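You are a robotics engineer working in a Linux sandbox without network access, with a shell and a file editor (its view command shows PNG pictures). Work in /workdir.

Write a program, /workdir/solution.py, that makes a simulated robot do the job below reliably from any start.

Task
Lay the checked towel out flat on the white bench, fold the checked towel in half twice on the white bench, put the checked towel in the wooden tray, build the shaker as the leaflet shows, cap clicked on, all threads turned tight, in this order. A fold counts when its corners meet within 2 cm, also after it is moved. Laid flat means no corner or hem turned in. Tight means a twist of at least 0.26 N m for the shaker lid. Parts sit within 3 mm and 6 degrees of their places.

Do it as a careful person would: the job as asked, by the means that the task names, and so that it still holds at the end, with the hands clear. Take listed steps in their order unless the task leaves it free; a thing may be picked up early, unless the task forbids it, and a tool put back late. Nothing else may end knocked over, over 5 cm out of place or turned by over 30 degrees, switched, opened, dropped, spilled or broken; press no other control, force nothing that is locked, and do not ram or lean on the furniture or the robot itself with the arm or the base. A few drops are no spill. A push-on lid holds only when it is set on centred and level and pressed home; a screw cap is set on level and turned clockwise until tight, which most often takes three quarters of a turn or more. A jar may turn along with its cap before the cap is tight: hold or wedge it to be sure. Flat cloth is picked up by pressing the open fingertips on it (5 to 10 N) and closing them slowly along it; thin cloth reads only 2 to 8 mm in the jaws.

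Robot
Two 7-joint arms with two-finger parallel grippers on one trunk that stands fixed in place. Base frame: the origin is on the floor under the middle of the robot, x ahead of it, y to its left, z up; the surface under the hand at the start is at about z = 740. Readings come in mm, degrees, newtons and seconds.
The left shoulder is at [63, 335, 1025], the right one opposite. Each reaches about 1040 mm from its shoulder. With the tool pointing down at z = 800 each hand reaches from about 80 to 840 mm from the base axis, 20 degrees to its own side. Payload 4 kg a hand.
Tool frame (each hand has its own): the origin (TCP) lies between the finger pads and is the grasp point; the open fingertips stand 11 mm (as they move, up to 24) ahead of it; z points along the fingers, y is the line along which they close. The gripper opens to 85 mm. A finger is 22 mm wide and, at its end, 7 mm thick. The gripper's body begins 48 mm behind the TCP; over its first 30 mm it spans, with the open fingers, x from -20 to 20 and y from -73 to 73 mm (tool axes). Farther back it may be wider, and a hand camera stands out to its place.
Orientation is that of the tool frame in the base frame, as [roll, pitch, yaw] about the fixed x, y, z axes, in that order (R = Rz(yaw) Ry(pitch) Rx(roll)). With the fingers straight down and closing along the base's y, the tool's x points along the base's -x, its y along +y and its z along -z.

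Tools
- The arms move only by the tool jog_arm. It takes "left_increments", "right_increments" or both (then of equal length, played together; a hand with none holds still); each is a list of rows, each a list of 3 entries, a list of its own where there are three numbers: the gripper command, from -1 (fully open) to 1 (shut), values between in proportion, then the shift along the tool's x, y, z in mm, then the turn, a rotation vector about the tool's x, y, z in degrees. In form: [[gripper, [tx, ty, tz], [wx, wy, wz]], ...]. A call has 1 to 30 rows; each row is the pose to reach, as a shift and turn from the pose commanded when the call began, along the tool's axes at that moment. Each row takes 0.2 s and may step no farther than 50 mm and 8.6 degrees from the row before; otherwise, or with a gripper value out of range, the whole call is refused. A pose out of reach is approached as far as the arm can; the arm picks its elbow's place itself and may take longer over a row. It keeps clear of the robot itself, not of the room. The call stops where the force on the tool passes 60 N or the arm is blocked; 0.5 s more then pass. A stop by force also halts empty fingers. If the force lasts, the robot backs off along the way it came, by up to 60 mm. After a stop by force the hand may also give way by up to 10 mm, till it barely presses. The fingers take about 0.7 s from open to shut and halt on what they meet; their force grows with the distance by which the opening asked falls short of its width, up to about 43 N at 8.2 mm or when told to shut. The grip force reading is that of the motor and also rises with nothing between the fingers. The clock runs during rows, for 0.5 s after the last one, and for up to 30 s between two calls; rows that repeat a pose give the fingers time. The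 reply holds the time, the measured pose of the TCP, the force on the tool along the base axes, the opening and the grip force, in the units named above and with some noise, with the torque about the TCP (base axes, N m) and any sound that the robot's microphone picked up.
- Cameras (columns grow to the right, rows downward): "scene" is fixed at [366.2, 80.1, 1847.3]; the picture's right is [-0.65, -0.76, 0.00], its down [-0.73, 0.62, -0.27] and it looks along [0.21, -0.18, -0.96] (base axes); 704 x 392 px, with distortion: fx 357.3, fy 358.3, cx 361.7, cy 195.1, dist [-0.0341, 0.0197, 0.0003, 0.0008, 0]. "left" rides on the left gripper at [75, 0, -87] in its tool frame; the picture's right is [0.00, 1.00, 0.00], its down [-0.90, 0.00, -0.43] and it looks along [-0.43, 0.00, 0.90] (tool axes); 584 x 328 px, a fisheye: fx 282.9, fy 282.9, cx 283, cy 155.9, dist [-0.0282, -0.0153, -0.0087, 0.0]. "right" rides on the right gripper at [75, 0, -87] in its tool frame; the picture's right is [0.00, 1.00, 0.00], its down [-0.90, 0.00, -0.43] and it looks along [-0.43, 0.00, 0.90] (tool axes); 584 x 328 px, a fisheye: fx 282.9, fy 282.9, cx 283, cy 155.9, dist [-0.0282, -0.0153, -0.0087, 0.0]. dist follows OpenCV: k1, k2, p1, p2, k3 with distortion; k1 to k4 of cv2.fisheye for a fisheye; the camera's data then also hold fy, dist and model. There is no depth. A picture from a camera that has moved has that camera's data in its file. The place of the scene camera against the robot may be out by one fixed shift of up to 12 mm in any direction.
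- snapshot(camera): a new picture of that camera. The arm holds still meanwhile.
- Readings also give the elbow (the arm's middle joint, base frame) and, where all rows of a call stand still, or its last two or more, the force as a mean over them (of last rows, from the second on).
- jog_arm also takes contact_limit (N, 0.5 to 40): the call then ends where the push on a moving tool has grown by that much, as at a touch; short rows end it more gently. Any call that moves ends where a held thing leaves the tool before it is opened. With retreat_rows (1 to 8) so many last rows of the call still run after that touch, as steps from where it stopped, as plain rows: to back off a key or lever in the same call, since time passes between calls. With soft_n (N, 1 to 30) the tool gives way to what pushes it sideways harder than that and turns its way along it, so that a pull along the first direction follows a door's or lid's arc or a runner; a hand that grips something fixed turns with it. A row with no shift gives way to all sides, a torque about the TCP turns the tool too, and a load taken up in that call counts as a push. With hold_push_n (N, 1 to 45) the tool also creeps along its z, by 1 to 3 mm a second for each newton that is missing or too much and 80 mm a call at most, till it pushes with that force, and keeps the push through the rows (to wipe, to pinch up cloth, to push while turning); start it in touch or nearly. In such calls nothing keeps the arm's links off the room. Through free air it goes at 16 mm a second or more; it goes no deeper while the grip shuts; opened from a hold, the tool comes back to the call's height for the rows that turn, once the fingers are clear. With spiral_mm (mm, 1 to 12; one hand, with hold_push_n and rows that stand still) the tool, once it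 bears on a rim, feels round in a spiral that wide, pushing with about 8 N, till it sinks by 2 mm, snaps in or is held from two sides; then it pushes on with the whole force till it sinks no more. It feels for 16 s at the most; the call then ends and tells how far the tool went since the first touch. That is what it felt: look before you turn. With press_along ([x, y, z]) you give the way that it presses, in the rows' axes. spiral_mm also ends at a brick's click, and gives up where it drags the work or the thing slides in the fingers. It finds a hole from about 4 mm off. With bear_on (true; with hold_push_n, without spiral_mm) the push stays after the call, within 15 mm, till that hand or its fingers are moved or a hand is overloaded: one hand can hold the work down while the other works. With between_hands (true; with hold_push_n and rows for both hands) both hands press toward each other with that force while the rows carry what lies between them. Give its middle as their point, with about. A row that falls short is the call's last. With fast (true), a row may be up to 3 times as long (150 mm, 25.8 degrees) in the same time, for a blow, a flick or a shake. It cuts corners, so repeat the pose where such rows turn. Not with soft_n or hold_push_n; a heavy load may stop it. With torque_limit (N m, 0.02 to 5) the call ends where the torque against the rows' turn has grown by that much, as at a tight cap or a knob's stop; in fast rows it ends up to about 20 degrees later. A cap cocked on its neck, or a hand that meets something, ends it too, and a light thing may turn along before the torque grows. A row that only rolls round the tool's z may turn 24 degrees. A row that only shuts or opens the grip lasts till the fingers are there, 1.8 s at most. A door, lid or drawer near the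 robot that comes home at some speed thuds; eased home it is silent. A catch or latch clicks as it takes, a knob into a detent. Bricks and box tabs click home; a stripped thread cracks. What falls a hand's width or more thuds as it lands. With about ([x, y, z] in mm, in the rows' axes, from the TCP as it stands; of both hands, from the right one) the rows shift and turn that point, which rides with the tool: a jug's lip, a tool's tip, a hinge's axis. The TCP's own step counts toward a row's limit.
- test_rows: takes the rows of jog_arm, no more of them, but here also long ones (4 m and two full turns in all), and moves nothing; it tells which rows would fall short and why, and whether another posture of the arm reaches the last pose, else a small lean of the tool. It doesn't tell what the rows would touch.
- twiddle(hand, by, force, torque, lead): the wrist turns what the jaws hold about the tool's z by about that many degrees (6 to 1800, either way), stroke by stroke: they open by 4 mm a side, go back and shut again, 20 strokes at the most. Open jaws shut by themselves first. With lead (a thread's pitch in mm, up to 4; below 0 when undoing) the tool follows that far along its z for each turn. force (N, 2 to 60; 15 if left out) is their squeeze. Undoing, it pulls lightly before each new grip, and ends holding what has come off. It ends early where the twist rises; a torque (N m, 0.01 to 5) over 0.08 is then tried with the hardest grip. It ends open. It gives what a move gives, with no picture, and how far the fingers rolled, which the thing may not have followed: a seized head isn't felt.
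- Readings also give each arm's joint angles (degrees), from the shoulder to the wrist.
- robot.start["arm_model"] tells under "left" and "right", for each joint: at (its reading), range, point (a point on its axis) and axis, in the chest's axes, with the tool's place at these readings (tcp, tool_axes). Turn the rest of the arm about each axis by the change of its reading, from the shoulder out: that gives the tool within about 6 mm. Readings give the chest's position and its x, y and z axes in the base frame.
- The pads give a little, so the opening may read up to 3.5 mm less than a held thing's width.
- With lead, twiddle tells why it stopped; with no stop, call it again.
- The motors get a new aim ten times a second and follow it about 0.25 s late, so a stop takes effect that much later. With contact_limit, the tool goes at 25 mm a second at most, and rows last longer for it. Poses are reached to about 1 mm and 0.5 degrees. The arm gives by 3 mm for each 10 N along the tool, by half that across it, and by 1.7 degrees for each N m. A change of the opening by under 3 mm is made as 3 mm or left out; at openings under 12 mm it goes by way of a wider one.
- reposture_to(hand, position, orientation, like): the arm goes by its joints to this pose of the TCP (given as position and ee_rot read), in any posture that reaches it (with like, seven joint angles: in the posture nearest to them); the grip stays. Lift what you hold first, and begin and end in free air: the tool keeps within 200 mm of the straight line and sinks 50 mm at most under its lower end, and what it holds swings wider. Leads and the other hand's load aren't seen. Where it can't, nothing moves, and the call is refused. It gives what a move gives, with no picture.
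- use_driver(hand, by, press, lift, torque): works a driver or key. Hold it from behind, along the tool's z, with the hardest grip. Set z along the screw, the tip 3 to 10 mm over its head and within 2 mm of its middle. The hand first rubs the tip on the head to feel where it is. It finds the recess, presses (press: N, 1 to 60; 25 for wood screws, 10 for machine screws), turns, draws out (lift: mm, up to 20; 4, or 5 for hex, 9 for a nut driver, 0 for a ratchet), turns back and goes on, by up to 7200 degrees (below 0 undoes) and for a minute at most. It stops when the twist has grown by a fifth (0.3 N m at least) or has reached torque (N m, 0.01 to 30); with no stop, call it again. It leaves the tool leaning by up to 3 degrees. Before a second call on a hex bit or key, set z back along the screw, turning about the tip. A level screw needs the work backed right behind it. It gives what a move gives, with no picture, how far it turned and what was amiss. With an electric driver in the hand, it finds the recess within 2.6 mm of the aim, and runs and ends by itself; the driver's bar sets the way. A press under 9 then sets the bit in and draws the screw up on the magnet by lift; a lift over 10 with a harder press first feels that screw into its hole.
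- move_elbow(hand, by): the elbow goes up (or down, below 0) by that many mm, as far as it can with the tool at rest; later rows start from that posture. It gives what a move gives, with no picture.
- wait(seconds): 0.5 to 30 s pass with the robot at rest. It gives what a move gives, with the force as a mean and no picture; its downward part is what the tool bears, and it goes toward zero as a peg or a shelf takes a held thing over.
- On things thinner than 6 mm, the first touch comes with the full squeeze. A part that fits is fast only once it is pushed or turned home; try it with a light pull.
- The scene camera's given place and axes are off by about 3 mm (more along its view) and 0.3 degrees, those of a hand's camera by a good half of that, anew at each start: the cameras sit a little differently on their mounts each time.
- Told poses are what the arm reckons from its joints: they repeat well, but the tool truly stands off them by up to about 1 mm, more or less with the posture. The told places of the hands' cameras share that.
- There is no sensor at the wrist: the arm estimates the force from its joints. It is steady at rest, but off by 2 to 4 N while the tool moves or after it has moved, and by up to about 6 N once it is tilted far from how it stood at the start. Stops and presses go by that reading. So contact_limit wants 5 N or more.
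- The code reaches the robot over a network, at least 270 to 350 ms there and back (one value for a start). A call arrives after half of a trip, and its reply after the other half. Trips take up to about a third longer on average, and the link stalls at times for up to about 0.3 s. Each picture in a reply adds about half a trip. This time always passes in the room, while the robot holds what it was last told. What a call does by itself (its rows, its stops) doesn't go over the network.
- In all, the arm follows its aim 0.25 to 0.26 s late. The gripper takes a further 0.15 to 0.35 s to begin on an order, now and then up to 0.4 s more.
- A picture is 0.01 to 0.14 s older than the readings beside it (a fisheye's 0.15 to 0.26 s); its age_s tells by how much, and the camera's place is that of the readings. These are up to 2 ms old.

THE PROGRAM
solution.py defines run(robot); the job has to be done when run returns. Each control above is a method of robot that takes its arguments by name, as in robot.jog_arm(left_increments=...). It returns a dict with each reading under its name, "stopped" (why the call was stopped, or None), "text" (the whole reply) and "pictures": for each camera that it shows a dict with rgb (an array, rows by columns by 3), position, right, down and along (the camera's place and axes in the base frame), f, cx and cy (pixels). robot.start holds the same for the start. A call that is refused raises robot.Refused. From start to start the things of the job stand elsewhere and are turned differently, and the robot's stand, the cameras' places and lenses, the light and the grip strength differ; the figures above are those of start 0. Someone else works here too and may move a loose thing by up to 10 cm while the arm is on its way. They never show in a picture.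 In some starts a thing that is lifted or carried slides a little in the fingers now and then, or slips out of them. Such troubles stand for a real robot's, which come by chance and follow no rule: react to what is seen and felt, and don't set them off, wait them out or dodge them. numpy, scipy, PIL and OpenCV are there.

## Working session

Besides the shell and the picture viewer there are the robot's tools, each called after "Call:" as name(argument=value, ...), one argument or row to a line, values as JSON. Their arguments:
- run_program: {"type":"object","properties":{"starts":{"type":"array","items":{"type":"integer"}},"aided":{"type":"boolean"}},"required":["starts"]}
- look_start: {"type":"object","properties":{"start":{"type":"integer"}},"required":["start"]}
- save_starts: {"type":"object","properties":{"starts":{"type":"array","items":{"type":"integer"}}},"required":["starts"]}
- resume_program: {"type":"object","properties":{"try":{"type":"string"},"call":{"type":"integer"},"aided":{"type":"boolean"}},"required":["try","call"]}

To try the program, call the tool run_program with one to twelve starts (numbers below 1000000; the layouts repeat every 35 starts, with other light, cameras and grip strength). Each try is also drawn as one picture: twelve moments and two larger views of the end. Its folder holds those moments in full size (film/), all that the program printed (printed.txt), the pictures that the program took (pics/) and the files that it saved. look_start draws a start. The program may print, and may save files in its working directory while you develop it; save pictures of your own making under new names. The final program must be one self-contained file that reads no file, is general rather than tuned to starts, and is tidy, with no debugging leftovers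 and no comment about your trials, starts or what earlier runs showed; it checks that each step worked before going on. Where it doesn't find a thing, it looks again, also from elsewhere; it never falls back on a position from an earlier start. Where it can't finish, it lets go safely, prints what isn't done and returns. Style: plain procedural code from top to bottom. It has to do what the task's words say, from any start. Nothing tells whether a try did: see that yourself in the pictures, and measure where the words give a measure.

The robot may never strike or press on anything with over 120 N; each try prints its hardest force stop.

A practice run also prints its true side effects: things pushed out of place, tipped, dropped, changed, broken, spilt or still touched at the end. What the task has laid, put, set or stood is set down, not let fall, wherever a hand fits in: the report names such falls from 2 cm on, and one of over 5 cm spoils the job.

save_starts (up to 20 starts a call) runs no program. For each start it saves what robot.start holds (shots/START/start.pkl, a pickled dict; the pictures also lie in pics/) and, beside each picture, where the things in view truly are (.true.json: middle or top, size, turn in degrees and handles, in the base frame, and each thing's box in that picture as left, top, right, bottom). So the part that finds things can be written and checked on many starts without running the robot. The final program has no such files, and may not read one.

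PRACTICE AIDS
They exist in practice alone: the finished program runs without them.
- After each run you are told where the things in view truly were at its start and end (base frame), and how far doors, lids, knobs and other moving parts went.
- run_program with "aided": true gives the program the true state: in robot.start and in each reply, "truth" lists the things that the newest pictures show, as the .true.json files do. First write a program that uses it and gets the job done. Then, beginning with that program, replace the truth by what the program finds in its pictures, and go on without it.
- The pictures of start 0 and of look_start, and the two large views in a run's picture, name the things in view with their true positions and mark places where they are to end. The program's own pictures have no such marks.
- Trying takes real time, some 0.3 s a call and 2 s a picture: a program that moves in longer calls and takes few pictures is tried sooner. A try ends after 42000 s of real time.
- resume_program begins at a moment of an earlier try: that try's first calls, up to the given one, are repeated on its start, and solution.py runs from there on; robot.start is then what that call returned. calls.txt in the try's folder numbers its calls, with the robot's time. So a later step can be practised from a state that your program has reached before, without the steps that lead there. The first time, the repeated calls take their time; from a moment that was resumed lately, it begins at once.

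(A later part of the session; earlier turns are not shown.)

Call:
run_program(
  starts=[0,1,3,9,11,12,16,17,22,29,30,8],
  aided=true,
)

```text
start 0: the program ran to its end; ended at 560 s after 211 calls; force stops 0; side effects: none; picture: runs/030_start0/film.png
truly, at the start (base frame, mm): checked towel middle [554.0, -120.0, 743.0], its own corners [[347.0, 43.0, 744.0], [586.0, -129.0, 743.0], [723.0, -298.0, 741.0], [488.0, -103.0, 742.0]], 57% lying open; white bench top [680.0, 210.0, 740.0], turned -90.0 degrees; linen tray top [576.0, 215.0, 746.0], turned -75.0 degrees; shaker bottle middle [656.0, -438.0, 823.0], turned -16.0 degrees; wire mixing ball middle [441.0, -326.0, 768.0], turned -88.0 degrees; strainer middle [531.0, -323.0, 767.0], turned -88.0 degrees; carry ring middle [533.0, -407.0, 752.0], turned -88.0 degrees; shaker lid middle [409.0, -460.0, 764.0], turned -154.0 degrees; spout cap middle [663.0, -356.0, 758.0], turned 114.0 degrees; grey draining board middle [533.0, -365.0, 746.0], turned -88.0 degrees; wooden tray middle [576.0, 215.0, 752.0], turned -75.0 degrees
truly, at the end (base frame, mm): checked towel middle [581.0, 216.0, 777.0], its own corners [[537.0, 334.0, 771.0], [513.0, 230.0, 763.0], [549.0, 233.0, 747.0], [617.0, 232.0, 747.0]], 18% lying open; white bench top [680.0, 210.0, 740.0], turned -90.0 degrees; linen tray top [576.0, 215.0, 746.0], turned -75.0 degrees; shaker bottle middle [580.0, -99.0, 815.0], turned -13.0 degrees; wire mixing ball middle [576.0, -104.0, 764.0], turned -86.0 degrees; strainer middle [579.0, -100.0, 887.0], turned -88.0 degrees; carry ring middle [594.0, -99.0, 868.0], turned -92.0 degrees; shaker lid middle [580.0, -99.0, 893.0], turned -156.0 degrees; spout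 cap middle [580.0, -99.0, 906.0], turned 111.0 degrees; wooden tray middle [576.0, 215.0, 752.0], turned -75.0 degrees; grey draining board middle [533.0, -365.0, 746.0], turned -88.0 degrees; shaker leaflet middle [896.0, -166.0, 873.0], turned -96.0 degrees; pink t-shirt middle [521.0, 483.0, 773.0], its own corners (two of the hem, then the upper outer ends) [[516.0, 485.0, 768.0], [520.0, 457.0, 741.0], [539.0, 532.0, 741.0], [565.0, 384.0, 741.0]], the middle of its top edge [593.0, 473.0, 742.0], 18% lying open
TROUBLE the fingers did not catch the towel

start 1: the program ran to its end; ended at 464 s after 175 calls; force stops 0; side effects: none; picture: runs/030_start1/film.png
truly, at the start (base frame, mm): checked towel middle [604.0, -120.0, 743.0], its own corners [[397.0, 43.0, 744.0], [636.0, -129.0, 743.0], [773.0, -298.0, 741.0], [538.0, -103.0, 742.0]], 57% lying open; white bench top [730.0, 210.0, 740.0], turned -90.0 degrees; linen tray top [607.0, 223.0, 746.0], turned -98.0 degrees; shaker bottle middle [650.0, -398.0, 823.0], turned -90.0 degrees; wire mixing ball middle [470.0, -318.0, 768.0], turned -90.0 degrees; strainer middle [560.0, -318.0, 767.0], turned -90.0 degrees; carry ring middle [558.0, -402.0, 752.0], turned -90.0 degrees; shaker lid middle [446.0, -442.0, 765.0], turned -126.0 degrees; spout cap middle [748.0, -433.0, 750.0], turned 161.0 degrees; grey draining board middle [560.0, -360.0, 746.0], turned -90.0 degrees
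truly, at the end (base frame, mm): checked towel middle [614.0, 219.0, 772.0], its own corners [[622.0, 352.0, 741.0], [670.0, 212.0, 747.0], [529.0, 218.0, 747.0], [531.0, 244.0, 747.0]], 20% lying open; white bench top [730.0, 210.0, 740.0], turned -90.0 degrees; linen tray top [607.0, 223.0, 746.0], turned -98.0 degrees; shaker bottle middle [580.0, -100.0, 815.0], turned -95.0 degrees; wire mixing ball middle [580.0, -106.0, 764.0], turned -99.0 degrees; strainer middle [580.0, -100.0, 887.0], turned -94.0 degrees; carry ring middle [594.0, -102.0, 868.0], turned -94.0 degrees; shaker lid middle [580.0, -100.0, 893.0], turned -135.0 degrees; spout cap middle [580.0, -100.0, 906.0], turned 161.0 degrees; wooden tray middle [607.0, 223.0, 752.0], turned -98.0 degrees; grey draining board middle [560.0, -360.0, 746.0], turned -90.0 degrees; shaker leaflet middle [938.0, -220.0, 873.0], turned -84.0 degrees; pink t-shirt middle [571.0, 483.0, 773.0], its own corners (two of the hem, then the upper outer ends) [[566.0, 485.0, 768.0], [570.0, 457.0, 741.0], [589.0, 532.0, 741.0], [615.0, 384.0, 741.0]], the middle of its top edge [643.0, 473.0, 742.0], 18% lying open
TROUBLE the fingers did not catch the towel

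start 3: the program ran to its end; ended at 617 s after 231 calls; force stops 0; side effects: none; picture: runs/030_start3/film.png
truly, at the start (base frame, mm): checked towel middle [604.0, -120.0, 743.0], its own corners [[397.0, 43.0, 744.0], [636.0, -129.0, 743.0], [773.0, -298.0, 741.0], [538.0, -103.0, 742.0]], 57% lying open; white bench top [730.0, 210.0, 740.0], turned -90.0 degrees; linen tray top [582.0, 166.0, 746.0], turned -87.0 degrees; shaker bottle middle [689.0, -421.0, 823.0], turned 116.0 degrees; wire mixing ball middle [470.0, -318.0, 768.0], turned -90.0 degrees; strainer middle [560.0, -318.0, 767.0], turned -90.0 degrees; carry ring middle [558.0, -402.0, 752.0], turned -90.0 degrees; shaker lid middle [448.0, -444.0, 765.0], turned 37.0 degrees; spout cap middle [461.0, -243.0, 750.0], turned -18.0 degrees; grey draining board middle [560.0, -360.0, 746.0], turned -90.0 degrees; wooden tray middle [582.0, 166.0, 752.0], turned -87.0 degrees
truly, at the end (base frame, mm): checked towel middle [593.0, 193.0, 775.0], its own corners [[465.0, 164.0, 747.0], [526.0, 108.0, 749.0], [649.0, 139.0, 747.0], [685.0, 271.0, 766.0]], 22% lying open; white bench top [730.0, 210.0, 740.0], turned -90.0 degrees; linen tray top [582.0, 170.0, 746.0], turned -88.0 degrees; shaker bottle middle [581.0, -119.0, 815.0], turned 113.0 degrees; wire mixing ball middle [581.0, -116.0, 764.0], turned -13.0 degrees; strainer middle [580.0, -118.0, 887.0], turned -93.0 degrees; carry ring middle [607.0, -178.0, 744.0], turned 149.0 degrees; shaker lid middle [448.0, -444.0, 765.0], turned 37.0 degrees; spout cap middle [635.0, -305.0, 758.0], turned -28.0 degrees; wooden tray middle [582.0, 170.0, 752.0], turned -88.0 degrees; grey draining board middle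 [560.0, -360.0, 746.0], turned -90.0 degrees; shaker leaflet middle [938.0, -147.0, 873.0], turned -93.0 degrees
TROUBLE the fingers did not catch the towel
EXC <run_path>.Trouble: the ring could not be picked up

start 9: the program ran to its end; ended at 637 s after 254 calls; force stops 0; side effects: none; picture: runs/030_start9/film.png
truly, at the start (base frame, mm): checked towel middle [504.0, -220.0, 743.0], its own corners [[297.0, -57.0, 744.0], [536.0, -229.0, 743.0], [673.0, -398.0, 741.0], [438.0, -203.0, 742.0]], 57% lying open; white bench top [630.0, 110.0, 740.0], turned -90.0 degrees; linen tray top [483.0, 143.0, 746.0], turned -94.0 degrees; shaker bottle middle [601.0, -507.0, 823.0], turned 33.0 degrees; wire mixing ball middle [379.0, -415.0, 768.0], turned -90.0 degrees; strainer middle [469.0, -415.0, 767.0], turned -90.0 degrees; carry ring middle [468.0, -499.0, 752.0], turned -90.0 degrees; shaker lid middle [371.0, -499.0, 767.0], turned -90.0 degrees; spout cap middle [554.0, -415.0, 758.0], turned -90.0 degrees; wooden tray middle [483.0, 143.0, 752.0], turned -94.0 degrees; grey draining board middle [469.0, -457.0, 746.0], turned -90.0 degrees; shaker leaflet middle [805.0, -263.0, 873.0], turned -89.0 degrees
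truly, at the end (base frame, mm): checked towel middle [509.0, 93.0, 765.0], its own corners [[392.0, 103.0, 747.0], [409.0, 55.0, 747.0], [579.0, 24.0, 788.0], [574.0, 27.0, 741.0]], 24% lying open; white bench top [630.0, 110.0, 740.0], turned -90.0 degrees; linen tray top [483.0, 143.0, 746.0], turned -94.0 degrees; shaker bottle middle [533.0, -199.0, 815.0], turned 32.0 degrees; carry ring middle [546.0, -199.0, 868.0], turned -86.0 degrees; shaker lid middle [533.0, -199.0, 893.0], turned -95.0 degrees; spout cap middle [533.0, -199.0, 906.0], turned -90.0 degrees; wooden tray middle [483.0, 143.0, 752.0], turned -94.0 degrees; shaker leaflet middle [805.0, -263.0, 873.0], turned -89.0 degrees; grey draining board middle [469.0, -456.0, 746.0], turned -90.0 degrees; pink t-shirt middle [471.0, 383.0, 773.0], its own corners (two of the hem, then the upper outer ends) [[466.0, 385.0, 768.0], [470.0, 357.0, 741.0], [489.0, 432.0, 741.0], [515.0, 284.0, 741.0]], the middle of its top edge [543.0, 373.0, 742.0], 18% lying open

start 11: the program ran to its end; ended at 671 s after 261 calls; force stops 0; side effects: none; picture: runs/030_start11/film.png
truly, at the start (base frame, mm): checked towel middle [504.0, -220.0, 743.0], its own corners [[297.0, -57.0, 744.0], [536.0, -229.0, 743.0], [673.0, -398.0, 741.0], [438.0, -203.0, 742.0]], 57% lying open; white bench top [630.0, 110.0, 740.0], turned -90.0 degrees; linen tray top [595.0, 62.0, 746.0], turned -88.0 degrees; shaker bottle middle [550.0, -451.0, 823.0], turned -75.0 degrees; wire mixing ball middle [338.0, -453.0, 767.0], turned 34.0 degrees; strainer middle [460.0, -418.0, 767.0], turned -90.0 degrees; carry ring middle [458.0, -502.0, 752.0], turned -90.0 degrees; shaker lid middle [343.0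, -545.0, 764.0], turned 120.0 degrees; spout cap middle [663.0, -490.0, 750.0], turned 34.0 degrees; grey draining board middle [460.0, -460.0, 746.0], turned -90.0 degrees; wooden tray middle [595.0, 62.0, 752.0], turned -88.0 degrees
truly, at the end (base frame, mm): checked towel middle [595.0, 72.0, 781.0], its own corners [[604.0, 158.0, 747.0], [571.0, 33.0, 747.0], [558.0, -6.0, 747.0], [578.0, 144.0, 747.0]], 14% lying open; white bench top [630.0, 110.0, 740.0], turned -90.0 degrees; linen tray top [595.0, 62.0, 746.0], turned -88.0 degrees; shaker bottle middle [533.0, -224.0, 815.0], turned -72.0 degrees; wire mixing ball middle [528.0, -228.0, 764.0], turned 33.0 degrees; strainer middle [533.0, -225.0, 887.0], turned -90.0 degrees; carry ring middle [546.0, -224.0, 868.0], turned -87.0 degrees; shaker lid middle [533.0, -224.0, 893.0], turned 122.0 degrees; spout cap middle [533.0, -224.0, 906.0], turned 36.0 degrees; wooden tray middle [595.0, 62.0, 752.0], turned -88.0 degrees; grey draining board middle [460.0, -461.0, 746.0], turned -90.0 degrees; shaker leaflet middle [830.0, -311.0, 873.0], turned -88.0 degrees; pink t-shirt middle [471.0, 383.0, 773.0], its own corners (two of the hem, then the upper outer ends) [[466.0, 385.0, 768.0], [470.0, 357.0, 741.0], [489.0, 432.0, 741.0], [515.0, 284.0, 741.0]], the middle of its top edge [543.0, 373.0, 742.0], 18% lying open
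TROUBLE the fingers did not catch the end of the fold

start 12: the program ran to its end; ended at 234 s after 111 calls; force stops 0; side effects: none; picture: runs/030_start12/film.png
truly, at the start (base frame, mm): checked towel middle [554.0, -120.0, 743.0], its own corners [[347.0, 43.0, 744.0], [586.0, -129.0, 743.0], [723.0, -298.0, 741.0], [488.0, -103.0, 742.0]], 57% lying open; white bench top [680.0, 210.0, 740.0], turned -90.0 degrees; linen tray top [601.0, 196.0, 746.0], turned -94.0 degrees; shaker bottle middle [692.0, -368.0, 815.0], turned -129.0 degrees; wire mixing ball middle [430.0, -367.0, 767.0], turned 108.0 degrees; strainer middle [517.0, -321.0, 767.0], turned -87.0 degrees; carry ring middle [567.0, -411.0, 752.0], turned 131.0 degrees; shaker lid middle [422.0, -444.0, 767.0], turned -91.0 degrees; spout cap middle [346.0, -375.0, 750.0], turned 140.0 degrees; grey draining board middle [519.0, -363.0, 746.0], turned -87.0 degrees; wooden tray middle [601.0, 196.0, 752.0], turned -94.0 degrees
truly, at the end (base frame, mm): checked towel middle [609.0, 220.0, 772.0], its own corners [[609.0, 287.0, 748.0], [642.0, 213.0, 747.0], [604.0, 196.0, 747.0], [576.0, 281.0, 747.0]], 19% lying open; white bench top [680.0, 210.0, 740.0], turned -90.0 degrees; linen tray top [601.0, 196.0, 746.0], turned -94.0 degrees; shaker bottle middle [580.0, -98.0, 815.0], turned -129.0 degrees; wire mixing ball middle [426.0, -368.0, 767.0], turned 107.0 degrees; strainer middle [508.0, -322.0, 767.0], turned -87.0 degrees; carry ring middle [558.0, -411.0, 752.0], turned 131.0 degrees; shaker lid middle [413.0, -445.0, 767.0], turned -90.0 degrees; spout cap middle [346.0, -375.0, 750.0], turned 140.0 degrees; wooden tray middle [601.0, 196.0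, 752.0], turned -94.0 degrees; grey draining board middle [510.0, -364.0, 746.0], turned -87.0 degrees; shaker leaflet middle [870.0, -174.0, 873.0], turned -83.0 degrees
TROUBLE the fingers did not catch the towel
EXC <run_path>.Trouble: the ball could not be picked up

start 16: the program ran to its end; ended at 498 s after 195 calls; force stops 0; side effects: none; picture: runs/030_start16/film.png
truly, at the start (base frame, mm): checked towel middle [554.0, -170.0, 743.0], its own corners [[347.0, -7.0, 744.0], [586.0, -179.0, 743.0], [723.0, -348.0, 741.0], [488.0, -153.0, 742.0]], 57% lying open; white bench top [680.0, 160.0, 740.0], turned -90.0 degrees; linen tray top [559.0, 119.0, 746.0], turned -88.0 degrees; shaker bottle middle [635.0, -469.0, 823.0], turned -106.0 degrees; wire mixing ball middle [419.0, -368.0, 768.0], turned -89.0 degrees; strainer middle [509.0, -367.0, 767.0], turned -89.0 degrees; carry ring middle [509.0, -451.0, 752.0], turned -89.0 degrees; shaker lid middle [367.0, -493.0, 763.0], turned -11.0 degrees; spout cap middle [657.0, -406.0, 754.0], turned 91.0 degrees; grey draining board middle [510.0, -409.0, 746.0], turned -89.0 degrees; wooden tray middle [559.0, 119.0, 752.0], turned -88.0 degrees
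truly, at the end (base frame, mm): checked towel middle [555.0, 159.0, 781.0], its own corners [[578.0, 218.0, 764.0], [534.0, 119.0, 747.0], [536.0, 208.0, 747.0], [596.0, 200.0, 747.0]], 14% lying open; white bench top [680.0, 160.0, 740.0], turned -90.0 degrees; linen tray top [559.0, 119.0, 746.0], turned -88.0 degrees; shaker bottle middle [581.0, -165.0, 815.0], turned -106.0 degrees; wire mixing ball middle [580.0, -163.0, 764.0], turned -86.0 degrees; strainer middle [581.0, -165.0, 887.0], turned -93.0 degrees; carry ring middle [594.0, -166.0, 868.0], turned -93.0 degrees; shaker lid middle [581.0, -165.0, 893.0], turned -6.0 degrees; spout cap middle [581.0, -165.0, 906.0], turned 91.0 degrees; wooden tray middle [559.0, 119.0, 752.0], turned -88.0 degrees; grey draining board middle [510.0, -409.0, 746.0], turned -90.0 degrees; shaker leaflet middle [863.0, -285.0, 873.0], turned -91.0 degrees; pink t-shirt middle [521.0, 433.0, 773.0], its own corners (two of the hem, then the upper outer ends) [[516.0, 434.0, 768.0], [520.0, 407.0, 741.0], [539.0, 482.0, 741.0], [565.0, 334.0, 741.0]], the middle of its top edge [593.0, 423.0, 742.0], 18% lying open
TROUBLE the fingers did not catch the towel

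start 17: the program ran to its end; ended at 645 s after 250 calls; force stops 0; side effects: none; picture: runs/030_start17/film.png
truly, at the start (base frame, mm): checked towel middle [454.0, -220.0, 743.0], its own corners [[247.0, -57.0, 744.0], [486.0, -229.0, 743.0], [623.0, -398.0, 741.0], [388.0, -203.0, 742.0]], 57% lying open; white bench top [580.0, 110.0, 740.0], turned -90.0 degrees; linen tray top [469.0, 131.0, 746.0], turned -78.0 degrees; shaker bottle middle [495.0, -505.0, 823.0], turned -90.0 degrees; wire mixing ball middle [315.0, -424.0, 768.0], turned -90.0 degrees; strainer middle [596.0, -502.0, 759.0], turned -90.0 degrees; carry ring middle [404.0, -509.0, 752.0], turned -90.0 degrees; shaker lid middle [307.0, -508.0, 767.0], turned -90.0 degrees; spout cap middle [628.0, -424.0, 750.0], turned -145.0 degrees; grey draining board middle [405.0, -467.0, 746.0], turned -90.0 degrees; wooden tray middle [469.0, 131.0, 752.0], turned -78.0 degrees
truly, at the end (base frame, mm): checked towel middle [472.0, 148.0, 781.0], its own corners [[458.0, 270.0, 749.0], [501.0, 134.0, 747.0], [482.0, 90.0, 748.0], [467.0, 227.0, 747.0]], 18% lying open; white bench top [580.0, 110.0, 740.0], turned -90.0 degrees; linen tray top [469.0, 131.0, 746.0], turned -78.0 degrees; shaker bottle middle [479.0, -198.0, 815.0], turned -92.0 degrees; wire mixing ball middle [483.0, -201.0, 764.0], turned 77.0 degrees; carry ring middle [491.0, -198.0, 868.0], turned -93.0 degrees; shaker lid middle [479.0, -198.0, 893.0], turned -95.0 degrees; spout cap middle [479.0, -198.0, 906.0], turned -144.0 degrees; wooden tray middle [469.0, 131.0, 752.0], turned -78.0 degrees; shaker leaflet middle [785.0, -276.0, 873.0], turned -92.0 degrees; grey draining board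 middle [405.0, -467.0, 746.0], turned -90.0 degrees; pink t-shirt middle [421.0, 383.0, 773.0], its own corners (two of the hem, then the upper outer ends) [[416.0, 385.0, 768.0], [420.0, 357.0, 741.0], [439.0, 432.0, 741.0], [465.0, 284.0, 741.0]], the middle of its top edge [493.0, 373.0, 742.0], 18% lying open
TROUBLE the fingers did not catch the towel

start 22: the program ran to its end; ended at 643 s after 240 calls; force stops 0; side effects: none; picture: runs/030_start22/film.png
truly, at the start (base frame, mm): checked towel middle [562.0, -138.0, 743.0], its own corners [[353.0, 22.0, 744.0], [594.0, -147.0, 743.0], [734.0, -314.0, 741.0], [496.0, -122.0, 742.0]], 58% lying open; white bench top [680.0, 160.0, 740.0], turned -90.0 degrees; linen tray top [575.0, 164.0, 746.0], turned -91.0 degrees; shaker bottle middle [600.0, -448.0, 823.0], turned -90.0 degrees; wire mixing ball middle [420.0, -368.0, 768.0], turned -90.0 degrees; strainer middle [705.0, -407.0, 759.0], turned 55.0 degrees; carry ring middle [508.0, -452.0, 752.0], turned -90.0 degrees; shaker lid middle [389.0, -451.0, 767.0], turned -157.0 degrees; spout cap middle [474.0, -383.0, 758.0], turned -126.0 degrees; grey draining board middle [510.0, -410.0, 746.0], turned -90.0 degrees
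truly, at the end (base frame, mm): checked towel middle [562.0, 165.0, 753.0], its own corners [[457.0, 103.0, 759.0], [446.0, 126.0, 748.0], [458.0, 133.0, 749.0], [471.0, 102.0, 749.0]], 25% lying open; white bench top [680.0, 160.0, 740.0], turned -90.0 degrees; linen tray top [575.0, 164.0, 746.0], turned -91.0 degrees; shaker bottle middle [579.0, -117.0, 815.0], turned -92.0 degrees; strainer middle [578.0, -118.0, 887.0], turned -72.0 degrees; carry ring middle [584.0, -129.0, 868.0], turned -160.0 degrees; shaker lid middle [558.0, -132.0, 896.0], turned 152.0 degrees; spout cap middle [474.0, -383.0, 758.0], turned -126.0 degrees; wooden tray middle [575.0, 164.0, 752.0], turned -91.0 degrees; grey draining board middle [510.0, -410.0, 746.0], turned -90.0 degrees; shaker leaflet middle [916.0, -253.0, 873.0], turned -90.0 degrees
EXC <run_path>.Trouble: the lid was not found

start 29: the program ran to its end; ended at 431 s after 213 calls; force stops 0; side effects: checked towel on the floor; picture: runs/030_start29/film.png
truly, at the start (base frame, mm): checked towel middle [604.0, -70.0, 743.0], its own corners [[397.0, 93.0, 744.0], [636.0, -79.0, 743.0], [773.0, -248.0, 741.0], [538.0, -53.0, 742.0]], 57% lying open; white bench top [730.0, 260.0, 740.0], turned -90.0 degrees; linen tray top [630.0, 257.0, 746.0], turned -111.0 degrees; shaker bottle middle [789.0, -308.0, 798.0], turned 90.0 degrees; wire mixing ball middle [428.0, -280.0, 767.0], turned 150.0 degrees; strainer middle [560.0, -268.0, 767.0], turned -90.0 degrees; carry ring middle [558.0, -352.0, 752.0], turned -90.0 degrees; shaker lid middle [465.0, -398.0, 766.0], turned 96.0 degrees; spout cap middle [811.0, -362.0, 750.0], turned -10.0 degrees; grey draining board middle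 [560.0, -310.0, 746.0], turned -90.0 degrees
truly, at the end (base frame, mm): checked towel middle [390.0, -43.0, 13.0], its own corners [[427.0, 112.0, 1.0], [371.0, -65.0, 4.0], [362.0, -193.0, 13.0], [451.0, 86.0, 4.0]], 26% lying open; white bench top [730.0, 260.0, 740.0], turned -90.0 degrees; linen tray top [630.0, 257.0, 746.0], turned -111.0 degrees; shaker bottle middle [629.0, -73.0, 815.0], turned 125.0 degrees; wire mixing ball middle [452.0, -314.0, 767.0], turned 150.0 degrees; strainer middle [560.0, -268.0, 767.0], turned -90.0 degrees; carry ring middle [558.0, -352.0, 752.0], turned -90.0 degrees; shaker lid middle [465.0, -398.0, 766.0], turned 96.0 degrees; spout cap middle [811.0, -362.0, 750.0], turned -10.0 degrees; shaker leaflet middle [947.0, -108.0, 873.0], turned -95.0 degrees; wooden tray middle [630.0, 257.0, 752.0], turned -111.0 degrees; grey draining board middle [560.0, -310.0, 746.0], turned -90.0 degrees
TROUBLE the fingers did not catch the towel
EXC <run_path>.Trouble: the bottle could not be stood up and held

start 30: the program ran to its end; ended at 453 s after 198 calls; force stops 0; side effects: shaker ball on the floor; picture: runs/030_start30/film.png
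truly, at the start (base frame, mm): checked towel middle [454.0, -120.0, 743.0], its own corners [[247.0, 43.0, 744.0], [486.0, -129.0, 743.0], [623.0, -298.0, 741.0], [388.0, -103.0, 742.0]], 57% lying open; white bench top [580.0, 210.0, 740.0], turned -90.0 degrees; linen tray top [418.0, 215.0, 746.0], turned -101.0 degrees; shaker bottle middle [499.0, -418.0, 823.0], turned -95.0 degrees; wire mixing ball middle [321.0, -233.0, 759.0], turned -136.0 degrees; strainer middle [584.0, -320.0, 759.0], turned -178.0 degrees; carry ring middle [415.0, -433.0, 752.0], turned -176.0 degrees; shaker lid middle [312.0, -402.0, 767.0], turned -90.0 degrees; spout cap middle [394.0, -337.0, 758.0], turned 34.0 degrees; grey draining board middle [410.0, -360.0, 746.0], turned -90.0 degrees; wooden tray middle [418.0, 215.0, 752.0], turned -101.0 degrees; shaker leaflet middle [756.0, -185.0, 873.0], turned -90.0 degrees
truly, at the end (base frame, mm): checked towel middle [406.0, 246.0, 774.0], its own corners [[405.0, 321.0, 747.0], [379.0, 258.0, 750.0], [429.0, 208.0, 749.0], [418.0, 308.0, 785.0]], 16% lying open; white bench top [580.0, 210.0, 740.0], turned -90.0 degrees; linen tray top [418.0, 215.0, 746.0], turned -101.0 degrees; shaker bottle middle [481.0, -99.0, 815.0], turned -95.0 degrees; strainer middle [584.0, -320.0, 759.0], turned -178.0 degrees; carry ring middle [415.0, -433.0, 752.0], turned -176.0 degrees; shaker lid middle [312.0, -402.0, 767.0], turned -90.0 degrees; spout cap middle [394.0, -337.0, 758.0], turned 34.0 degrees; wooden tray middle [418.0, 215.0, 752.0], turned -101.0 degrees; shaker leaflet middle [756.0, -185.0, 873.0], turned -90.0 degrees; grey draining board middle [410.0, -360.0, 746.0], turned -90.0 degrees
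TROUBLE the fingers did not catch the towel
EXC <run_path>.Trouble: the ball was not found

start 8: the program ran to its end; ended at 359 s after 158 calls; force stops 0; side effects: checked towel on the floor; picture: runs/030_start8/film.png
truly, at the start (base frame, mm): checked towel middle [604.0, -120.0, 743.0], its own corners [[397.0, 43.0, 744.0], [636.0, -129.0, 743.0], [773.0, -298.0, 741.0], [538.0, -103.0, 742.0]], 57% lying open; white bench top [730.0, 210.0, 740.0], turned -90.0 degrees; linen tray top [602.0, 245.0, 746.0], turned -100.0 degrees; shaker bottle middle [773.0, -424.0, 769.0], turned -79.0 degrees; wire mixing ball middle [499.0, -334.0, 767.0], turned -71.0 degrees; strainer middle [768.0, -340.0, 759.0], turned 55.0 degrees; carry ring middle [558.0, -402.0, 752.0], turned -90.0 degrees; shaker lid middle [417.0, -445.0, 763.0], turned -110.0 degrees; spout cap middle [637.0, -384.0, 758.0], turned -10.0 degrees; grey draining board middle [560.0, -360.0, 746.0], turned -90.0 degrees
truly, at the end (base frame, mm): checked towel middle [383.0, -88.0, 7.0], its own corners [[374.0, 105.0, 1.0], [444.0, -186.0, 15.0], [264.0, -254.0, 1.0], [390.0, -57.0, 22.0]], 37% lying open; white bench top [730.0, 210.0, 740.0], turned -90.0 degrees; linen tray top [602.0, 245.0, 746.0], turned -100.0 degrees; shaker bottle middle [575.0, -96.0, 769.0], turned 90.0 degrees; wire mixing ball middle [498.0, -334.0, 767.0], turned -71.0 degrees; strainer middle [768.0, -340.0, 759.0], turned 55.0 degrees; carry ring middle [557.0, -402.0, 752.0], turned -90.0 degrees; shaker lid middle [417.0, -445.0, 763.0], turned -109.0 degrees; spout cap middle [636.0, -384.0, 758.0], turned -10.0 degrees; wooden tray middle [602.0, 245.0, 752.0], turned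 -100.0 degrees
TROUBLE the towel was lost from sight
EXC <run_path>.Trouble: an arm met something on its way
```

```bash
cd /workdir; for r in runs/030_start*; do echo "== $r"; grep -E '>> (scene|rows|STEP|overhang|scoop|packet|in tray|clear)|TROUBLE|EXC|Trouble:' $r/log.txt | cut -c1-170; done
```

```text
== runs/030_start0
    >> STEP laying the towel flat 0.0
    >> scene [540. -94.] 331.2 [772, 813] (array([574.45182923, 214.09490684]), np.float64(15.0))
    >> rows [5 8 8 6 3 1 0 0 0 0] [ 8  8  8  8 12 16 14 16]
    >> rows [0 0 0 0 0 0 0 0 0 0] 
    >> rows [0 0 0 0 0 0 0 0 0 0] 
    !! TROUBLE the fingers did not catch the towel ['dev_run', 'spread_towel', 'lay_flat', 'shake_out', 'pinch']
    >> STEP shaker 233.9
    >> STEP end 559.2
== runs/030_start1
    >> STEP laying the towel flat 0.0
    >> scene [593. -99.] 382.7 [838, 806] (array([606.55654613, 217.13813345]), np.float64(-7.5))
    >> rows [7 8 8 5 4 0 0 0 0 0] [12  8  8  8 10 26 34 34]
    !! TROUBLE the fingers did not catch the towel ['dev_run', 'spread_towel', 'lay_flat', 'untuck', 'pinch_row', 'pinch']
    >> STEP shaker 155.2
    >> STEP end 462.8
== runs/030_start11
    >> STEP laying the towel flat 0.0
    >> scene [ 491. -192.] 282.5 [724, 715] (array([601.01361693,  63.67564935]), np.float64(3.0))
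    >> rows [7 8 8 8 2 0 0 0 0 0] [34 10  8  8 32 36 36 34]
    >> rows [8 8 8 8 8 8 8 8 8 8] [14 14 34 34 36  8 34 28]
    >> STEP the first fold 123.3
    >> rows [7 8 8 8 8 8 0 0]
    >> STEP the second fold 153.2
    >> overhang 2.5
    >> scoop 0.0
    >> scoop 0.0
    >> scoop 0.0
    >> scoop 0.0
    !! TROUBLE the fingers did not catch the end of the fold ['dev_run', 'fold_along', 'take_left_side']
    >> STEP shaker 287.6
    >> STEP end 670.4
== runs/030_start12
    >> STEP laying the towel flat 0.0
    >> scene [541. -96.] 330.2 [774, 733] (array([599.0978229 , 192.23644534]), np.float64(-3.0))
    >> rows [7 7 7 7 5 2 0 0 0 0] [12 36 32 32 36 36 34  8]
    !! TROUBLE the fingers did not catch the towel ['dev_run', 'spread_towel', 'lay_flat', 'drape', 'pinch_row', 'pinch']
    >> STEP shaker 115.3
    !! EXC Traceback (most recent call last):
<run_path>.Trouble: the ball could not be picked up
== runs/030_start16
    >> STEP laying the towel flat 0.0
    >> scene [ 538. -145.] 330.2 [757, 757] (array([559.97456088, 118.94077051]), np.float64(1.5))
    >> rows [8 8 8 7 5 2 1 0 0 0] [ 8 18 36 34 34 36 34 34]
    !! TROUBLE the fingers did not catch the towel ['dev_run', 'spread_towel', 'lay_flat', 'drape', 'pinch_row', 'pinch']
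    >> STEP shaker 163.6
    >> STEP end 497.7
== runs/030_start17
    >> STEP laying the towel flat 0.0
    >> scene [ 437. -195.] 228.6 [669, 686] (array([467.15746377, 129.01020653]), np.float64(12.0))
    >> rows [5 6 5 5 0 0 0 0 0 0] [ 8  8  8 40 44 44 44  8]
    >> rows [8 8 8 8 7 4 3 0 0 0] [26 18  8  8 14  8 28 30]
    >> rows [6 8 6 7 1 0 0 0 0 0] [22 16  8  8  8  8  8  8]
    !! TROUBLE the fingers did not catch the towel ['dev_run', 'spread_towel', 'lay_flat', 'untuck', 'pinch_row', 'pinch']
    >> STEP shaker 234.8
    >> STEP end 644.3
== runs/030_start22
    >> STEP laying the towel flat 0.0
    >> scene [ 546. -115.] 328.8 [808, 808] (array([572.01851473, 164.51972927]), np.float64(-1.5))
    >> rows [8 7 6 6 5 3 1 0 0 0] [14 36 30 30 32 36 36 34]
    >> rows [8 8 8 8 8 8 8 8 8 8] [22 34 34 34 32 34 26 28]
    >> STEP the first fold 119.7
    >> rows [8 8 8 8 8 8 0 0]
    >> STEP the second fold 154.9
    >> overhang 2.4
    >> scoop 2.0
    >> packet 4 3 20 [449. -92.] -5 off -4
    >> STEP putting the towel in the tray 244.2
    >> overhang 4.4
    >> packet 3 3 15 [589. 178.] -8 off 17
    >> in tray [17. 13.]
    >> STEP shaker 299.0
    !! EXC Traceback (most recent call last):
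<run_path>.Trouble: the lid was not found
== runs/030_start29
    >> STEP laying the towel flat 0.0
    >> scene [590. -49.] 380.3 [833, 858] (array([628.31910739, 250.6166313 ]), np.float64(-21.0))
    >> clear ball [ 448.33896673 -314.3833687 ]
    >> rows [8 8 4 3 0 0 0 0 0 0] [20  8  8 26 44 44 44 44]
    >> rows [7 8 8 8 7 6 1 0 0 0] [42 28 26  8  8  8  8 24]
    >> rows [8 8 8 8 8 0 0 0 0 0] [28 10  8  8  8  8 10  8]
    >> rows [8 5 8 0 0 0 0 0 0 0] [18 20  8  8  8 12  8  8]
    !! TROUBLE the fingers did not catch the towel ['dev_run', 'spread_towel', 'lay_flat', 'shake_out', 'pinch']
    >> STEP shaker 248.9
    !! EXC Traceback (most recent call last):
<run_path>.Trouble: the bottle could not be stood up and held
== runs/030_start3
    >> STEP laying the towel flat 0.0
    >> scene [590. -99.] 383.4 [820, 837] (array([584.33300593, 165.4153158 ]), np.float64(3.0))
    >> clear cap [ 635.40611131 -305.5846842 ]
    >> rows [5 8 8 6 1 0 0 0 0 0] [ 8  8  8  8  8 16 32 34]
    >> rows [6 6 4 3 0 0 0 0 0 0] [ 8  8  8 32 34 34  8  8]
    >> rows [2 4 4 4 3 1 0 0 0 0] [ 8 16 18  8  8  8  8  8]
    !! TROUBLE the fingers did not catch the towel ['dev_run', 'spread_towel', 'lay_flat', 'shake_out', 'pinch']
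    >> STEP shaker 308.2
    !! EXC Traceback (most recent call last):
<run_path>.Trouble: the ring could not be picked up
== runs/030_start30
    >> STEP laying the towel flat 0.0
    >> scene [439. -97.] 231.4 [648, 648] (array([417.2018672 , 215.49827658]), np.float64(-10.5))
    >> clear ball [ 275.41948956 -325.50172342]
    >> rows [8 8 5 2 0 0 0 0 0 0] [16 18  8  8 40 44 44 44]
    >> rows [6 8 8 8 8 5 1 0 0 0] [8 8 8 8 8 8 8 8]
    >> rows [6 8 8 7 7 0 0 0 0 0] [22 18  8  8  8  8  8  8]
    >> rows [5 5 7 7 1 0 0 0 0 0] [ 8 40 44  8  8  8 12  8]
    !! TROUBLE the fingers did not catch the towel ['dev_run', 'spread_towel', 'lay_flat', 'untuck', 'pinch_row', 'pinch']
    >> STEP shaker 331.6
    !! EXC Traceback (most recent call last):
<run_path>.Trouble: the ball was not found
== runs/030_start8
    >> STEP laying the towel flat 0.0
    >> scene [588. -96.] 379.1 [820, 796] (array([597.98087496, 240.2953946 ]), np.float64(-12.0))
    >> rows [6 8 8 4 3 0 0 0 0 0] [ 8  8  8 12 34 36 36 34]
    >> rows [5 5 5 5 3 1 0 0 0 0] [ 8 32 34 36 36  8  8  8]
    >> rows [7 8 8 7 4 3 2 0 0 0] [10 16  8 24 28 20  8  8]
    >> rows [8 8 8 8 6 0 0 0 0 0] [26 26  8  8  8 14 12 12]
    >> rows [0 0 0 0 0 0 0 0 0 0] 
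    !! TROUBLE the towel was lost from sight ['dev_run', 'spread_towel', 'lay_flat']
    >> STEP shaker 256.9
    !! EXC Traceback (most recent call last):
<run_path>.Trouble: an arm met something on its way
== runs/030_start9
    >> STEP laying the towel flat 0.0
    >> scene [ 488. -197.] 281.0 [700, 692] (array([482.16592212, 142.51832549]), np.float64(-3.0))
    >> rows [8 8 6 2 0 0 0 0 0 0] [24 20  8 12 44 44 44 44]
    >> rows [8 8 8 8 8 8 8 8 8 8] [10 14 10 24 22 42 20 20]
    >> STEP the first fold 101.6
    >> rows [8 8 8 8 8 0 0 0]
    >> STEP the second fold 130.6
    >> overhang 10.1
    >> scoop 2.3
    >> packet 4 3 16 [ 389. -167.] -9 off -21
    >> STEP putting the towel in the tray 209.2
    >> overhang 2.7
    >> in tray [0. 0.]
    >> STEP shaker 266.6
    >> STEP end 636.9
```

```bash
cd /workdir && ls -la --time-style=full-iso runs/030_start0 runs/030_start11 | head -20; sed -n 1,45p runs/030_start0/log.txt | grep -v ' AT ' | cut -c1-230; echo ======; sed -n 1,50p runs/029_start0/log.txt | cut -c1-230
```

```text
runs/030_start0:
total 1552
drwxr-xr-x   4 agent agent    4096 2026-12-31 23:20:01.573286705 +0000 .
drwxr-xr-x 190 agent agent    4096 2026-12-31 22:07:14.785102522 +0000 ..
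-rw-r--r--   1 agent agent    4193 1970-01-01 00:00:00.000000000 +0000 calls.txt
drwxr-xr-x   2 agent agent    4096 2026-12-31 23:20:01.497286702 +0000 film
-rw-r--r--   1 agent agent 1418848 1970-01-01 00:00:00.000000000 +0000 film.png
-rw-r--r--   1 agent agent   54075 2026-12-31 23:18:28.177282766 +0000 log.txt
drwxr-xr-x   2 agent agent    4096 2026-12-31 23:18:28.151246685 +0000 pics
-rw-r--r--   1 agent agent      44 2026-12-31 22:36:30.001701195 +0000 printed.txt
-rw-r--r--   1 agent agent   77043 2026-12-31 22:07:14.099525777 +0000 solution.py

runs/030_start11:
total 1616
drwxr-xr-x   4 agent agent    4096 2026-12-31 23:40:48.085339281 +0000 .
drwxr-xr-x 190 agent agent    4096 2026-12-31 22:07:14.785102522 +0000 ..
-rw-r--r--   1 agent agent    5214 1970-01-01 00:00:00.000000000 +0000 calls.txt
drwxr-xr-x   2 agent agent    4096 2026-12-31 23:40:47.805339269 +0000 film
-rw-r--r--   1 agent agent 1471330 1970-01-01 00:00:00.000000000 +0000 film.png
-rw-r--r--   1 agent agent   67236 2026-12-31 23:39:00.557334746 +0000 log.txt
    >> variant 0 {'OVER': 0, 'LEAN': 45, 'GRIP_AT': 78}
    >> STEP laying the towel flat 0.0
1 t 3.1 l [429.6, 200.2, 1079.5] [-180, 0, -120] F [-1.0, 1.0, -0.8] gap 85.3 0.1 q [22, 11, 3, 88, 0, 81, 101] el [136, 305, 1438] find_scene/swing 
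2 snap left 85.3 
   TW  2 [[347, 43, 744], [586, -129, 743], [723, -298, 741], [488, -103, 742]] 0.57 762.0
   TR [576.0, 215.0, 746.0] 15.0
3 t 7.4 r [545.3, -269.9, 1000.2] [-180, -25, 90] F [-0.4, 0.1, 1.0] gap 85.3 0.1 q [-11, 28, -4, 83, -24, 73, 105] el [254, -374, 1395] look_down/swing 
4 t 9.4 l [545.0, 60.0, 1000.7] [180, -25, -90] F [-1.4, 1.5, -0.2] gap 85.3 0.1 q [16, 30, 0, 80, -26, 65, 84] el [264, 278, 1389] look_down/glide 
4 t 9.4 r [543.7, -270.3, 999.5] [-180, -25, 90] F [0.5, -0.6, 1.0] gap 85.3 0.1 q [-11, 28, -4, 84, -24, 73, 105] el [253, -374, 1396] look_down/glide 
5 snap left 85.3 start
   TW start 5 [[347, 43, 744], [586, -129, 743], [723, -298, 741], [488, -103, 742]] 0.57 762.0
   TR [576.0, 215.0, 746.0] 15.0
6 snap right 85.3 start
   TW start 6 [[347, 43, 744], [586, -129, 743], [723, -298, 741], [488, -103, 742]] 0.57 762.0
   TR [576.0, 215.0, 746.0] 15.0
    >> scene [540. -94.] 331.2 [772, 813] (array([574.45182923, 214.09490684]), np.float64(15.0))
    >> seen strainer [ 531. -321.] 1.8
    >> seen ball [ 334. -103.] 1.3
    >> seen ring [ 557. -365.] 0.6
    >> seen lid [ 582. -312.] 0.0
    >> seen cap [ 646. -360.] 0.4
    >> seen bottle None
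7 t 14.3 l [544.5, 159.8, 999.9] [-180, -25, -90] F [-2.2, 0.1, -0.3] gap 85.3 0.0 q [4, 28, 0, 84, -27, 68, 96] el [255, 321, 1398] spread_towel/make_room 
8 t 20.7 r [491.4, -317.1, 1010.2] [180, 0, 0] F [0.5, -0.2, 0.8] gap 85.3 0.2 q [2, 19, 1, 90, 0, 71, -1] el [195, -330, 1423] fly/swing 
9 t 21.7 r [491.1, -316.9, 1009.9] [-180, 0, 0] F [-0.1, -0.8, 1.1] gap 85.3 0.1 q [2, 18, 1, 91, 0, 70, -1] el [194, -330, 1424] survey/fly 
10 snap right 85.3 survey
   TW survey 10 [[347, 43, 744], [586, -129, 743], [723, -298, 741], [488, -103, 742]] 0.57 762.0
======
repose left [ 19.  11.  -0.  88.  -0.  81. 101.] 0.0
1 t 3.0 w7 l [430.3, 200.3, 1079.9] [179.9, 0.2, -119.9] F [-0.7, 0.6, -0.3] M [-0.1, -0.33, 0.08] gap 85.3 0.1 q [22, 11, 3, 88, 0, 81, 101] el [138, 305, 1438] 
repose right [ -8.  28.  -5.  83. -24.  72. 102.] 0.04
2 t 7.0 w18 r [550.0, -240.5, 999.8] [179.9, -25.1, 90.0] F [-1.7, -1.2, 1.5] M [0.15, -0.41, -0.03] gap 85.3 0.0 q [-9, 28, -7, 83, -23, 71, 101] el [257, -368, 1395] 
3 t 9.0 w24 r [550.2, -239.3, 1000.3] [179.8, -25.0, 90.0] F [-1.2, 1.0, 1.0] M [-0.12, -0.24, -0.05] gap 85.3 0.1 q [-9, 28, -7, 83, -23, 71, 101] el [256, -367, 1395] 
3 t 9.0 w24 l [549.8, 9.6, 1000.3] [179.6, -25.2, -89.7] F [-2.0, 0.6, -0.5] M [-0.12, -0.04, 0.19] gap 85.3 0.0 q [21, 33, 0, 76, -26, 65, 79] el [274, 253, 1379] 
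4 snap left
   TW start 5 [[347, 43, 744], [586, -129, 743], [723, -298, 741], [488, -103, 742]] 0.57 762.0
   >> foot 108.98354867188141 far 102.98354867188141
6 t 12.0 w35 l [583.3, 24.5, 823.5] [-179.7, 0.1, -90.1] F [-1.1, 0.5, -1.7] M [-0.01, -0.26, 0.06] gap 50.4 0.1 q [35, 52, 10, 68, -9, 61, 65] el [334, 144, 1285] 
6 t 12.0 w35 r [618.8, -256.7, 822.8] [-179.7, 0.1, 90.3] F [-1.1, -0.1, 2.3] M [0.07, -0.25, -0.04] gap 50.4 0.2 q [10, 47, 5, 78, -4, 56, 86] el [364, -281, 1312] 
7 t 14.1 w46 l [583.4, 24.2, 768.9] [179.9, -0.2, -90.1] F [-1.3, 0.3, 1.0] M [-0.1, -0.12, -0.04] gap 50.4 0.0 q [34, 56, 9, 69, -9, 55, 66] el [352, 138, 1259] 
7 t 14.1 w46 r [620.4, -256.0, 769.2] [-179.8, 0.1, 89.8] F [-0.7, 0.5, 1.2] M [-0.01, -0.13, 0.1] gap 50.4 0.3 q [10, 52, 5, 80, -5, 49, 86] el [386, -278, 1286] 
8 t 20.1 w101 l [583.4, 21.8, 765.5] [180.0, -0.4, -90.1] F [-3.4, 0.7, 7.5] M [-0.01, -0.11, -0.1] gap 12.4 1.2 q [34, 56, 8, 69, -9, 55, 66] el [353, 137, 1257] 
8 t 20.1 w101 r [621.1, -255.1, 766.1] [179.7, -0.3, 89.9] F [0.1, -0.7, 8.8] M [0.01, -0.04, -0.11] gap 12.0 1.1 q [10, 52, 4, 80, -5, 48, 86] el [387, -280, 1285] 
9 t 23.0 w134 l [584.0, 22.6, 765.8] [-179.8, -0.1, -90.2] F [-0.3, 0.3, 3.1] M [-0.13, -0.18, 0.0] gap 2.7 43.0 q [34, 56, 9, 69, -9, 55, 66] el [353, 136, 1257] 
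9 t 23.0 w134 r [621.0, -254.9, 766.1] [179.7, -0.1, 89.9] F [1.5, -0.6, 3.5] M [0.18, -0.02, -0.01] gap 2.3 42.6 q [10, 52, 4, 80, -4, 48, 86] el [387, -279, 1285] 
   NIP 50 [('left', 2.7, 43.0), ('right', 2.3, 42.6)]
10 t 26.2 w176 l [549.9, 24.7, 1051.6] [-179.9, 0.1, -90.1] F [-1.5, 0.0, -1.2] M [-0.05, -0.28, 0.02] gap 2.7 42.8 q [36, 39, 10, 50, -6, 92, 62] el [277, 180, 1353] 
10 t 26.2 w176 r [550.5, -251.7, 1087.2] [-179.6, 0.0, 89.9] F [-0.4, -0.2, 0.5] M [0.05, -0.06, 0.04] gap 2.3 42.8 q [11, 26, 4, 65, -2, 89, 82] el [242, -299, 1403] 
11 t 28.4 w201 l [705.3, 27.6, 1032.4] [-168.6, -5.6, -90.3] F [-0.8, 1.5, -0.8] M [-0.28, -0.15, -0.06] gap 2.7 43.3 q [27, 53, 8, 27, -8, 88, 67] el [362, 184, 1279] 
11 t 28.4 w201 r [708.7, -252.7, 1069.2] [175.2, -0.4, 89.9] F [-2.0, -1.2, 2.7] M [0.23, -0.32, 0.03] gap 2.3 42.6 q [8, 50, 4, 24, -3, 101, 84] el [382, -292, 1293] 
12 t 32.2 w243 l [455.7, 22.8, 798.9] [-179.7, 0.0, -90.0] F [0.5, 0.7, -0.3] M [-0.11, -0.08, 0.16] gap 2.7 42.8 q [42, 42, 8, 94, -7, 44, 58] el [272, 142, 1336] 
12 t 32.2 w243 r [420.6, -252.5, 823.0] [179.7, 0.0, 89.9] F [-0.1, 0.1, 2.2] M [-0.03, -0.09, 0.04] gap 2.3 42.3 q [15, 28, 4, 119, -3, 32, 81] el [251, -286, 1397] 
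13 t 35.4 w264 l [455.4, 23.4, 878.9] [-179.7, 0.0, -90.0] F [-0.2, 0.2, -0.6] M [0.03, -0.02, -0.09] gap 44.7 0.0 q [44, 35, 9, 90, -6, 55, 58] el [239, 166, 1369] 
13 t 35.4 w264 r [420.6, -252.1, 903.1] [179.7, 0.0, 90.4] F [0.1, 0.5, 1.2] M [-0.04, -0.15, -0.13] gap 45.1 0.0 q [15, 18, 4, 114, -2, 48, 80] el [191, -300, 1424] 
14 t 37.2 w269 l [530.8, 10.3, 999.9] [-180.0, -25.0, -90.1] F [-0.7, -0.2, -0.8] M [-0.02, -0.09, 0.07] gap 84.8 0.1 q [22, 30, 0, 80, -26, 63, 79] el [259, 257, 1388] 
14 t 37.2 w269 r [530.2, -240.9, 1000.5] [-179.9, -24.9, 89.9] F [-0.6, 1.1, 1.7] M [-0.19, -0.21, -0.05] gap 85.3 0.0 q [-6, 26, -2, 87, -26, 71, 104] el [241, -356, 1404] 
15 snap left
   TW l1 16 [[635, 58, 741], [644, -251, 741], [455, -314, 755], [471, -89, 741]] 0.59 766.0
17 t 40.2 w279 l [614.1, 45.4, 822.9] [179.7, 0.1, -88.0] F [-1.0, 0.6, -0.5] M [-0.14, -0.14, -0.11] gap 46.0 0.1 q [32, 54, 10, 62, -9, 65, 67] el [355, 155, 1269] 
17 t 40.2 w279 r [623.5, -239.5, 823.0] [179.8, -0.4, 91.4] F [0.0, -1.0, 1.9] M [0.13, -0.07, 0.04] gap 46.0 0.1 q [13, 47, 8, 77, -8, 56, 88] el [364, -265, 1309] 
18 t 42.1 w285 l [615.1, 45.0, 769.1] [-179.9, -0.3, -88.5] F [-0.6, 1.0, 0.3] M [-0.22, -0.19, -0.03] gap 46.0 0.0 q [32, 58, 11, 64, -11, 58, 68] el [367, 146, 1246] 
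18 t 42.1 w285 r [623.3, -240.2, 768.5] [-179.9, 0.0, 91.9] F [0.3, -1.2, 1.6] M [0.19, -0.1, 0.05] gap 46.0 0.1 q [14, 52, 9, 79, -9, 50, 90] el [385, -257, 1282] 
19 t 46.3 w317 l [616.5, 43.4, 765.4] [-179.9, -0.5, -88.5] F [-3.3, 1.4, 8.7] M [-0.33, -0.02, -0.08] gap 12.8 1.5 q [32, 59, 10, 64, -11, 58, 68] el [369, 146, 1242] 
19 t 46.3 w317 r [623.6, -239.2, 765.8] [-179.9, 0.0, 91.9] F [-2.1, -0.7, 7.1] M [0.13, -0.12, -0.03] gap 12.0 1.3 q [14, 53, 9, 78, -9, 50, 89] el [387, -256, 1280] 
20 t 48.5 w339 l [616.6, 44.1, 765.7] [-179.6, -0.3, -88.7] F [0.1, 0.9, 3.9] M [-0.37, 0.02, 0.07] gap 2.3 42.3 q [32, 58, 10, 64, -11, 57, 68] el [368, 145, 1244] 
20 t 48.5 w339 r [623.5, -239.9, 766.2] [-179.9, 0.0, 91.9] F [-1.5, 0.7, 2.0] M [0.03, -0.32, -0.03] gap 2.3 42.4 q [14, 52, 9, 79, -9, 50, 90] el [386, -257, 1281] 
   NIP 46 [('left', 2.3, 42.3), ('right', 2.3, 42.4)]
   TW l2 pinched 21 [[616, 59, 741], [624, -249, 741], [479, -315, 753], [482, -90, 741]] 0.56 764.0
22 t 54.3 w426 l [305.8, 36.6, 1207.8] [179.9, 0.3, -89.6] F [0.3, 1.6, -0.6] M [-0.16, -0.01, -0.09] gap 2.3 43.0 q [55, 11, 6, 64, -1, 105, 41] el [111, 268, 1438] 
22 t 54.3 w426 r [304.9, -244.8, 1208.6] [179.9, 0.2, 90.0] F [0.4, 0.1, 1.5] M [0.13, -0.06, -0.02] gap 2.3 42.6 q [25, -6, 5, 83, 1, 104, 70] el [19, -355, 1443] 
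23 t 56.3 w460 l [310.0, 35.8, 1023.6] [179.7, -0.1, -90.0] F [-0.7, 0.6, -0.3] M [-0.25, -0.15, 0.13] gap 2.3 42.5 q [56, 12, 8, 97, -2, 71, 43] el [115, 259, 1436] 
23 t 56.3 w460 r [309.6, -246.3, 1023.7] [179.9, 0.1, 89.9] F [-0.1, 0.9, 2.2] M [-0.09, -0.05, 0.11] gap 2.3 43.2 q [24, -4, 5, 115, 1, 69, 71] el [33, -348, 1444] 
24 t 62.6 w556 l [749.1, 36.4, 789.7] [-173.8, -2.7, -90.2] F [-1.2, 0.3, 0.2] M [-0.27, -0.12, 0.06] gap 2.3 42.5 q [25, 73, 9, 26, -9, 74, 69] el [428, 167, 1148] 
24 t 62.6 w556 r [750.7, -247.0, 788.5] [179.9, -0.2, 90.0] F [-0.1, -1.3, 0.5] M [0.15, -0.04, -0.01] gap 2.3 42.7 q [9, 68, 9, 37, -8, 75, 86] el [447, -274, 1180] 
25 t 64.5 w583 l [748.4, 37.7, 772.5] [-174.5, -2.3, -90.1] F [-0.9, 0.1, 0.1] M [-0.04, -0.1, 0.07] gap 2.3 42.8 q [24, 75, 9, 25, -9, 74, 69] el [432, 166, 1135] 
25 t 64.5 w583 r [751.3, -247.0, 770.8] [-179.8, 0.2, 90.0] F [0.3, 0.5, 1.8] M [-0.06, -0.07, 0.02] gap 2.3 43.5 q [9, 70, 9, 36, -8, 74, 86] el [451, -272, 1168] 
26 t 69.0 w622 l [752.8, 37.8, 840.3] [-174.7, -2.4, -90.3] F [-1.9, 1.7, 0.5] M [-0.1, -0.4, 0.0] gap 30.4 0.1 q [27, 76, 47, 14, -46, 89, 73] el [427, 149, 1125] 
26 t 69.0 w622 r [756.4, -246.9, 841.0] [-179.8, 0.2, 90.0] F [-0.4, -0.2, 0.9] M [-0.01, -0.07, 0.01] gap 30.4 0.0 q [9, 68, 9, 28, -8, 84, 86] el [446, -277, 1183] 
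```

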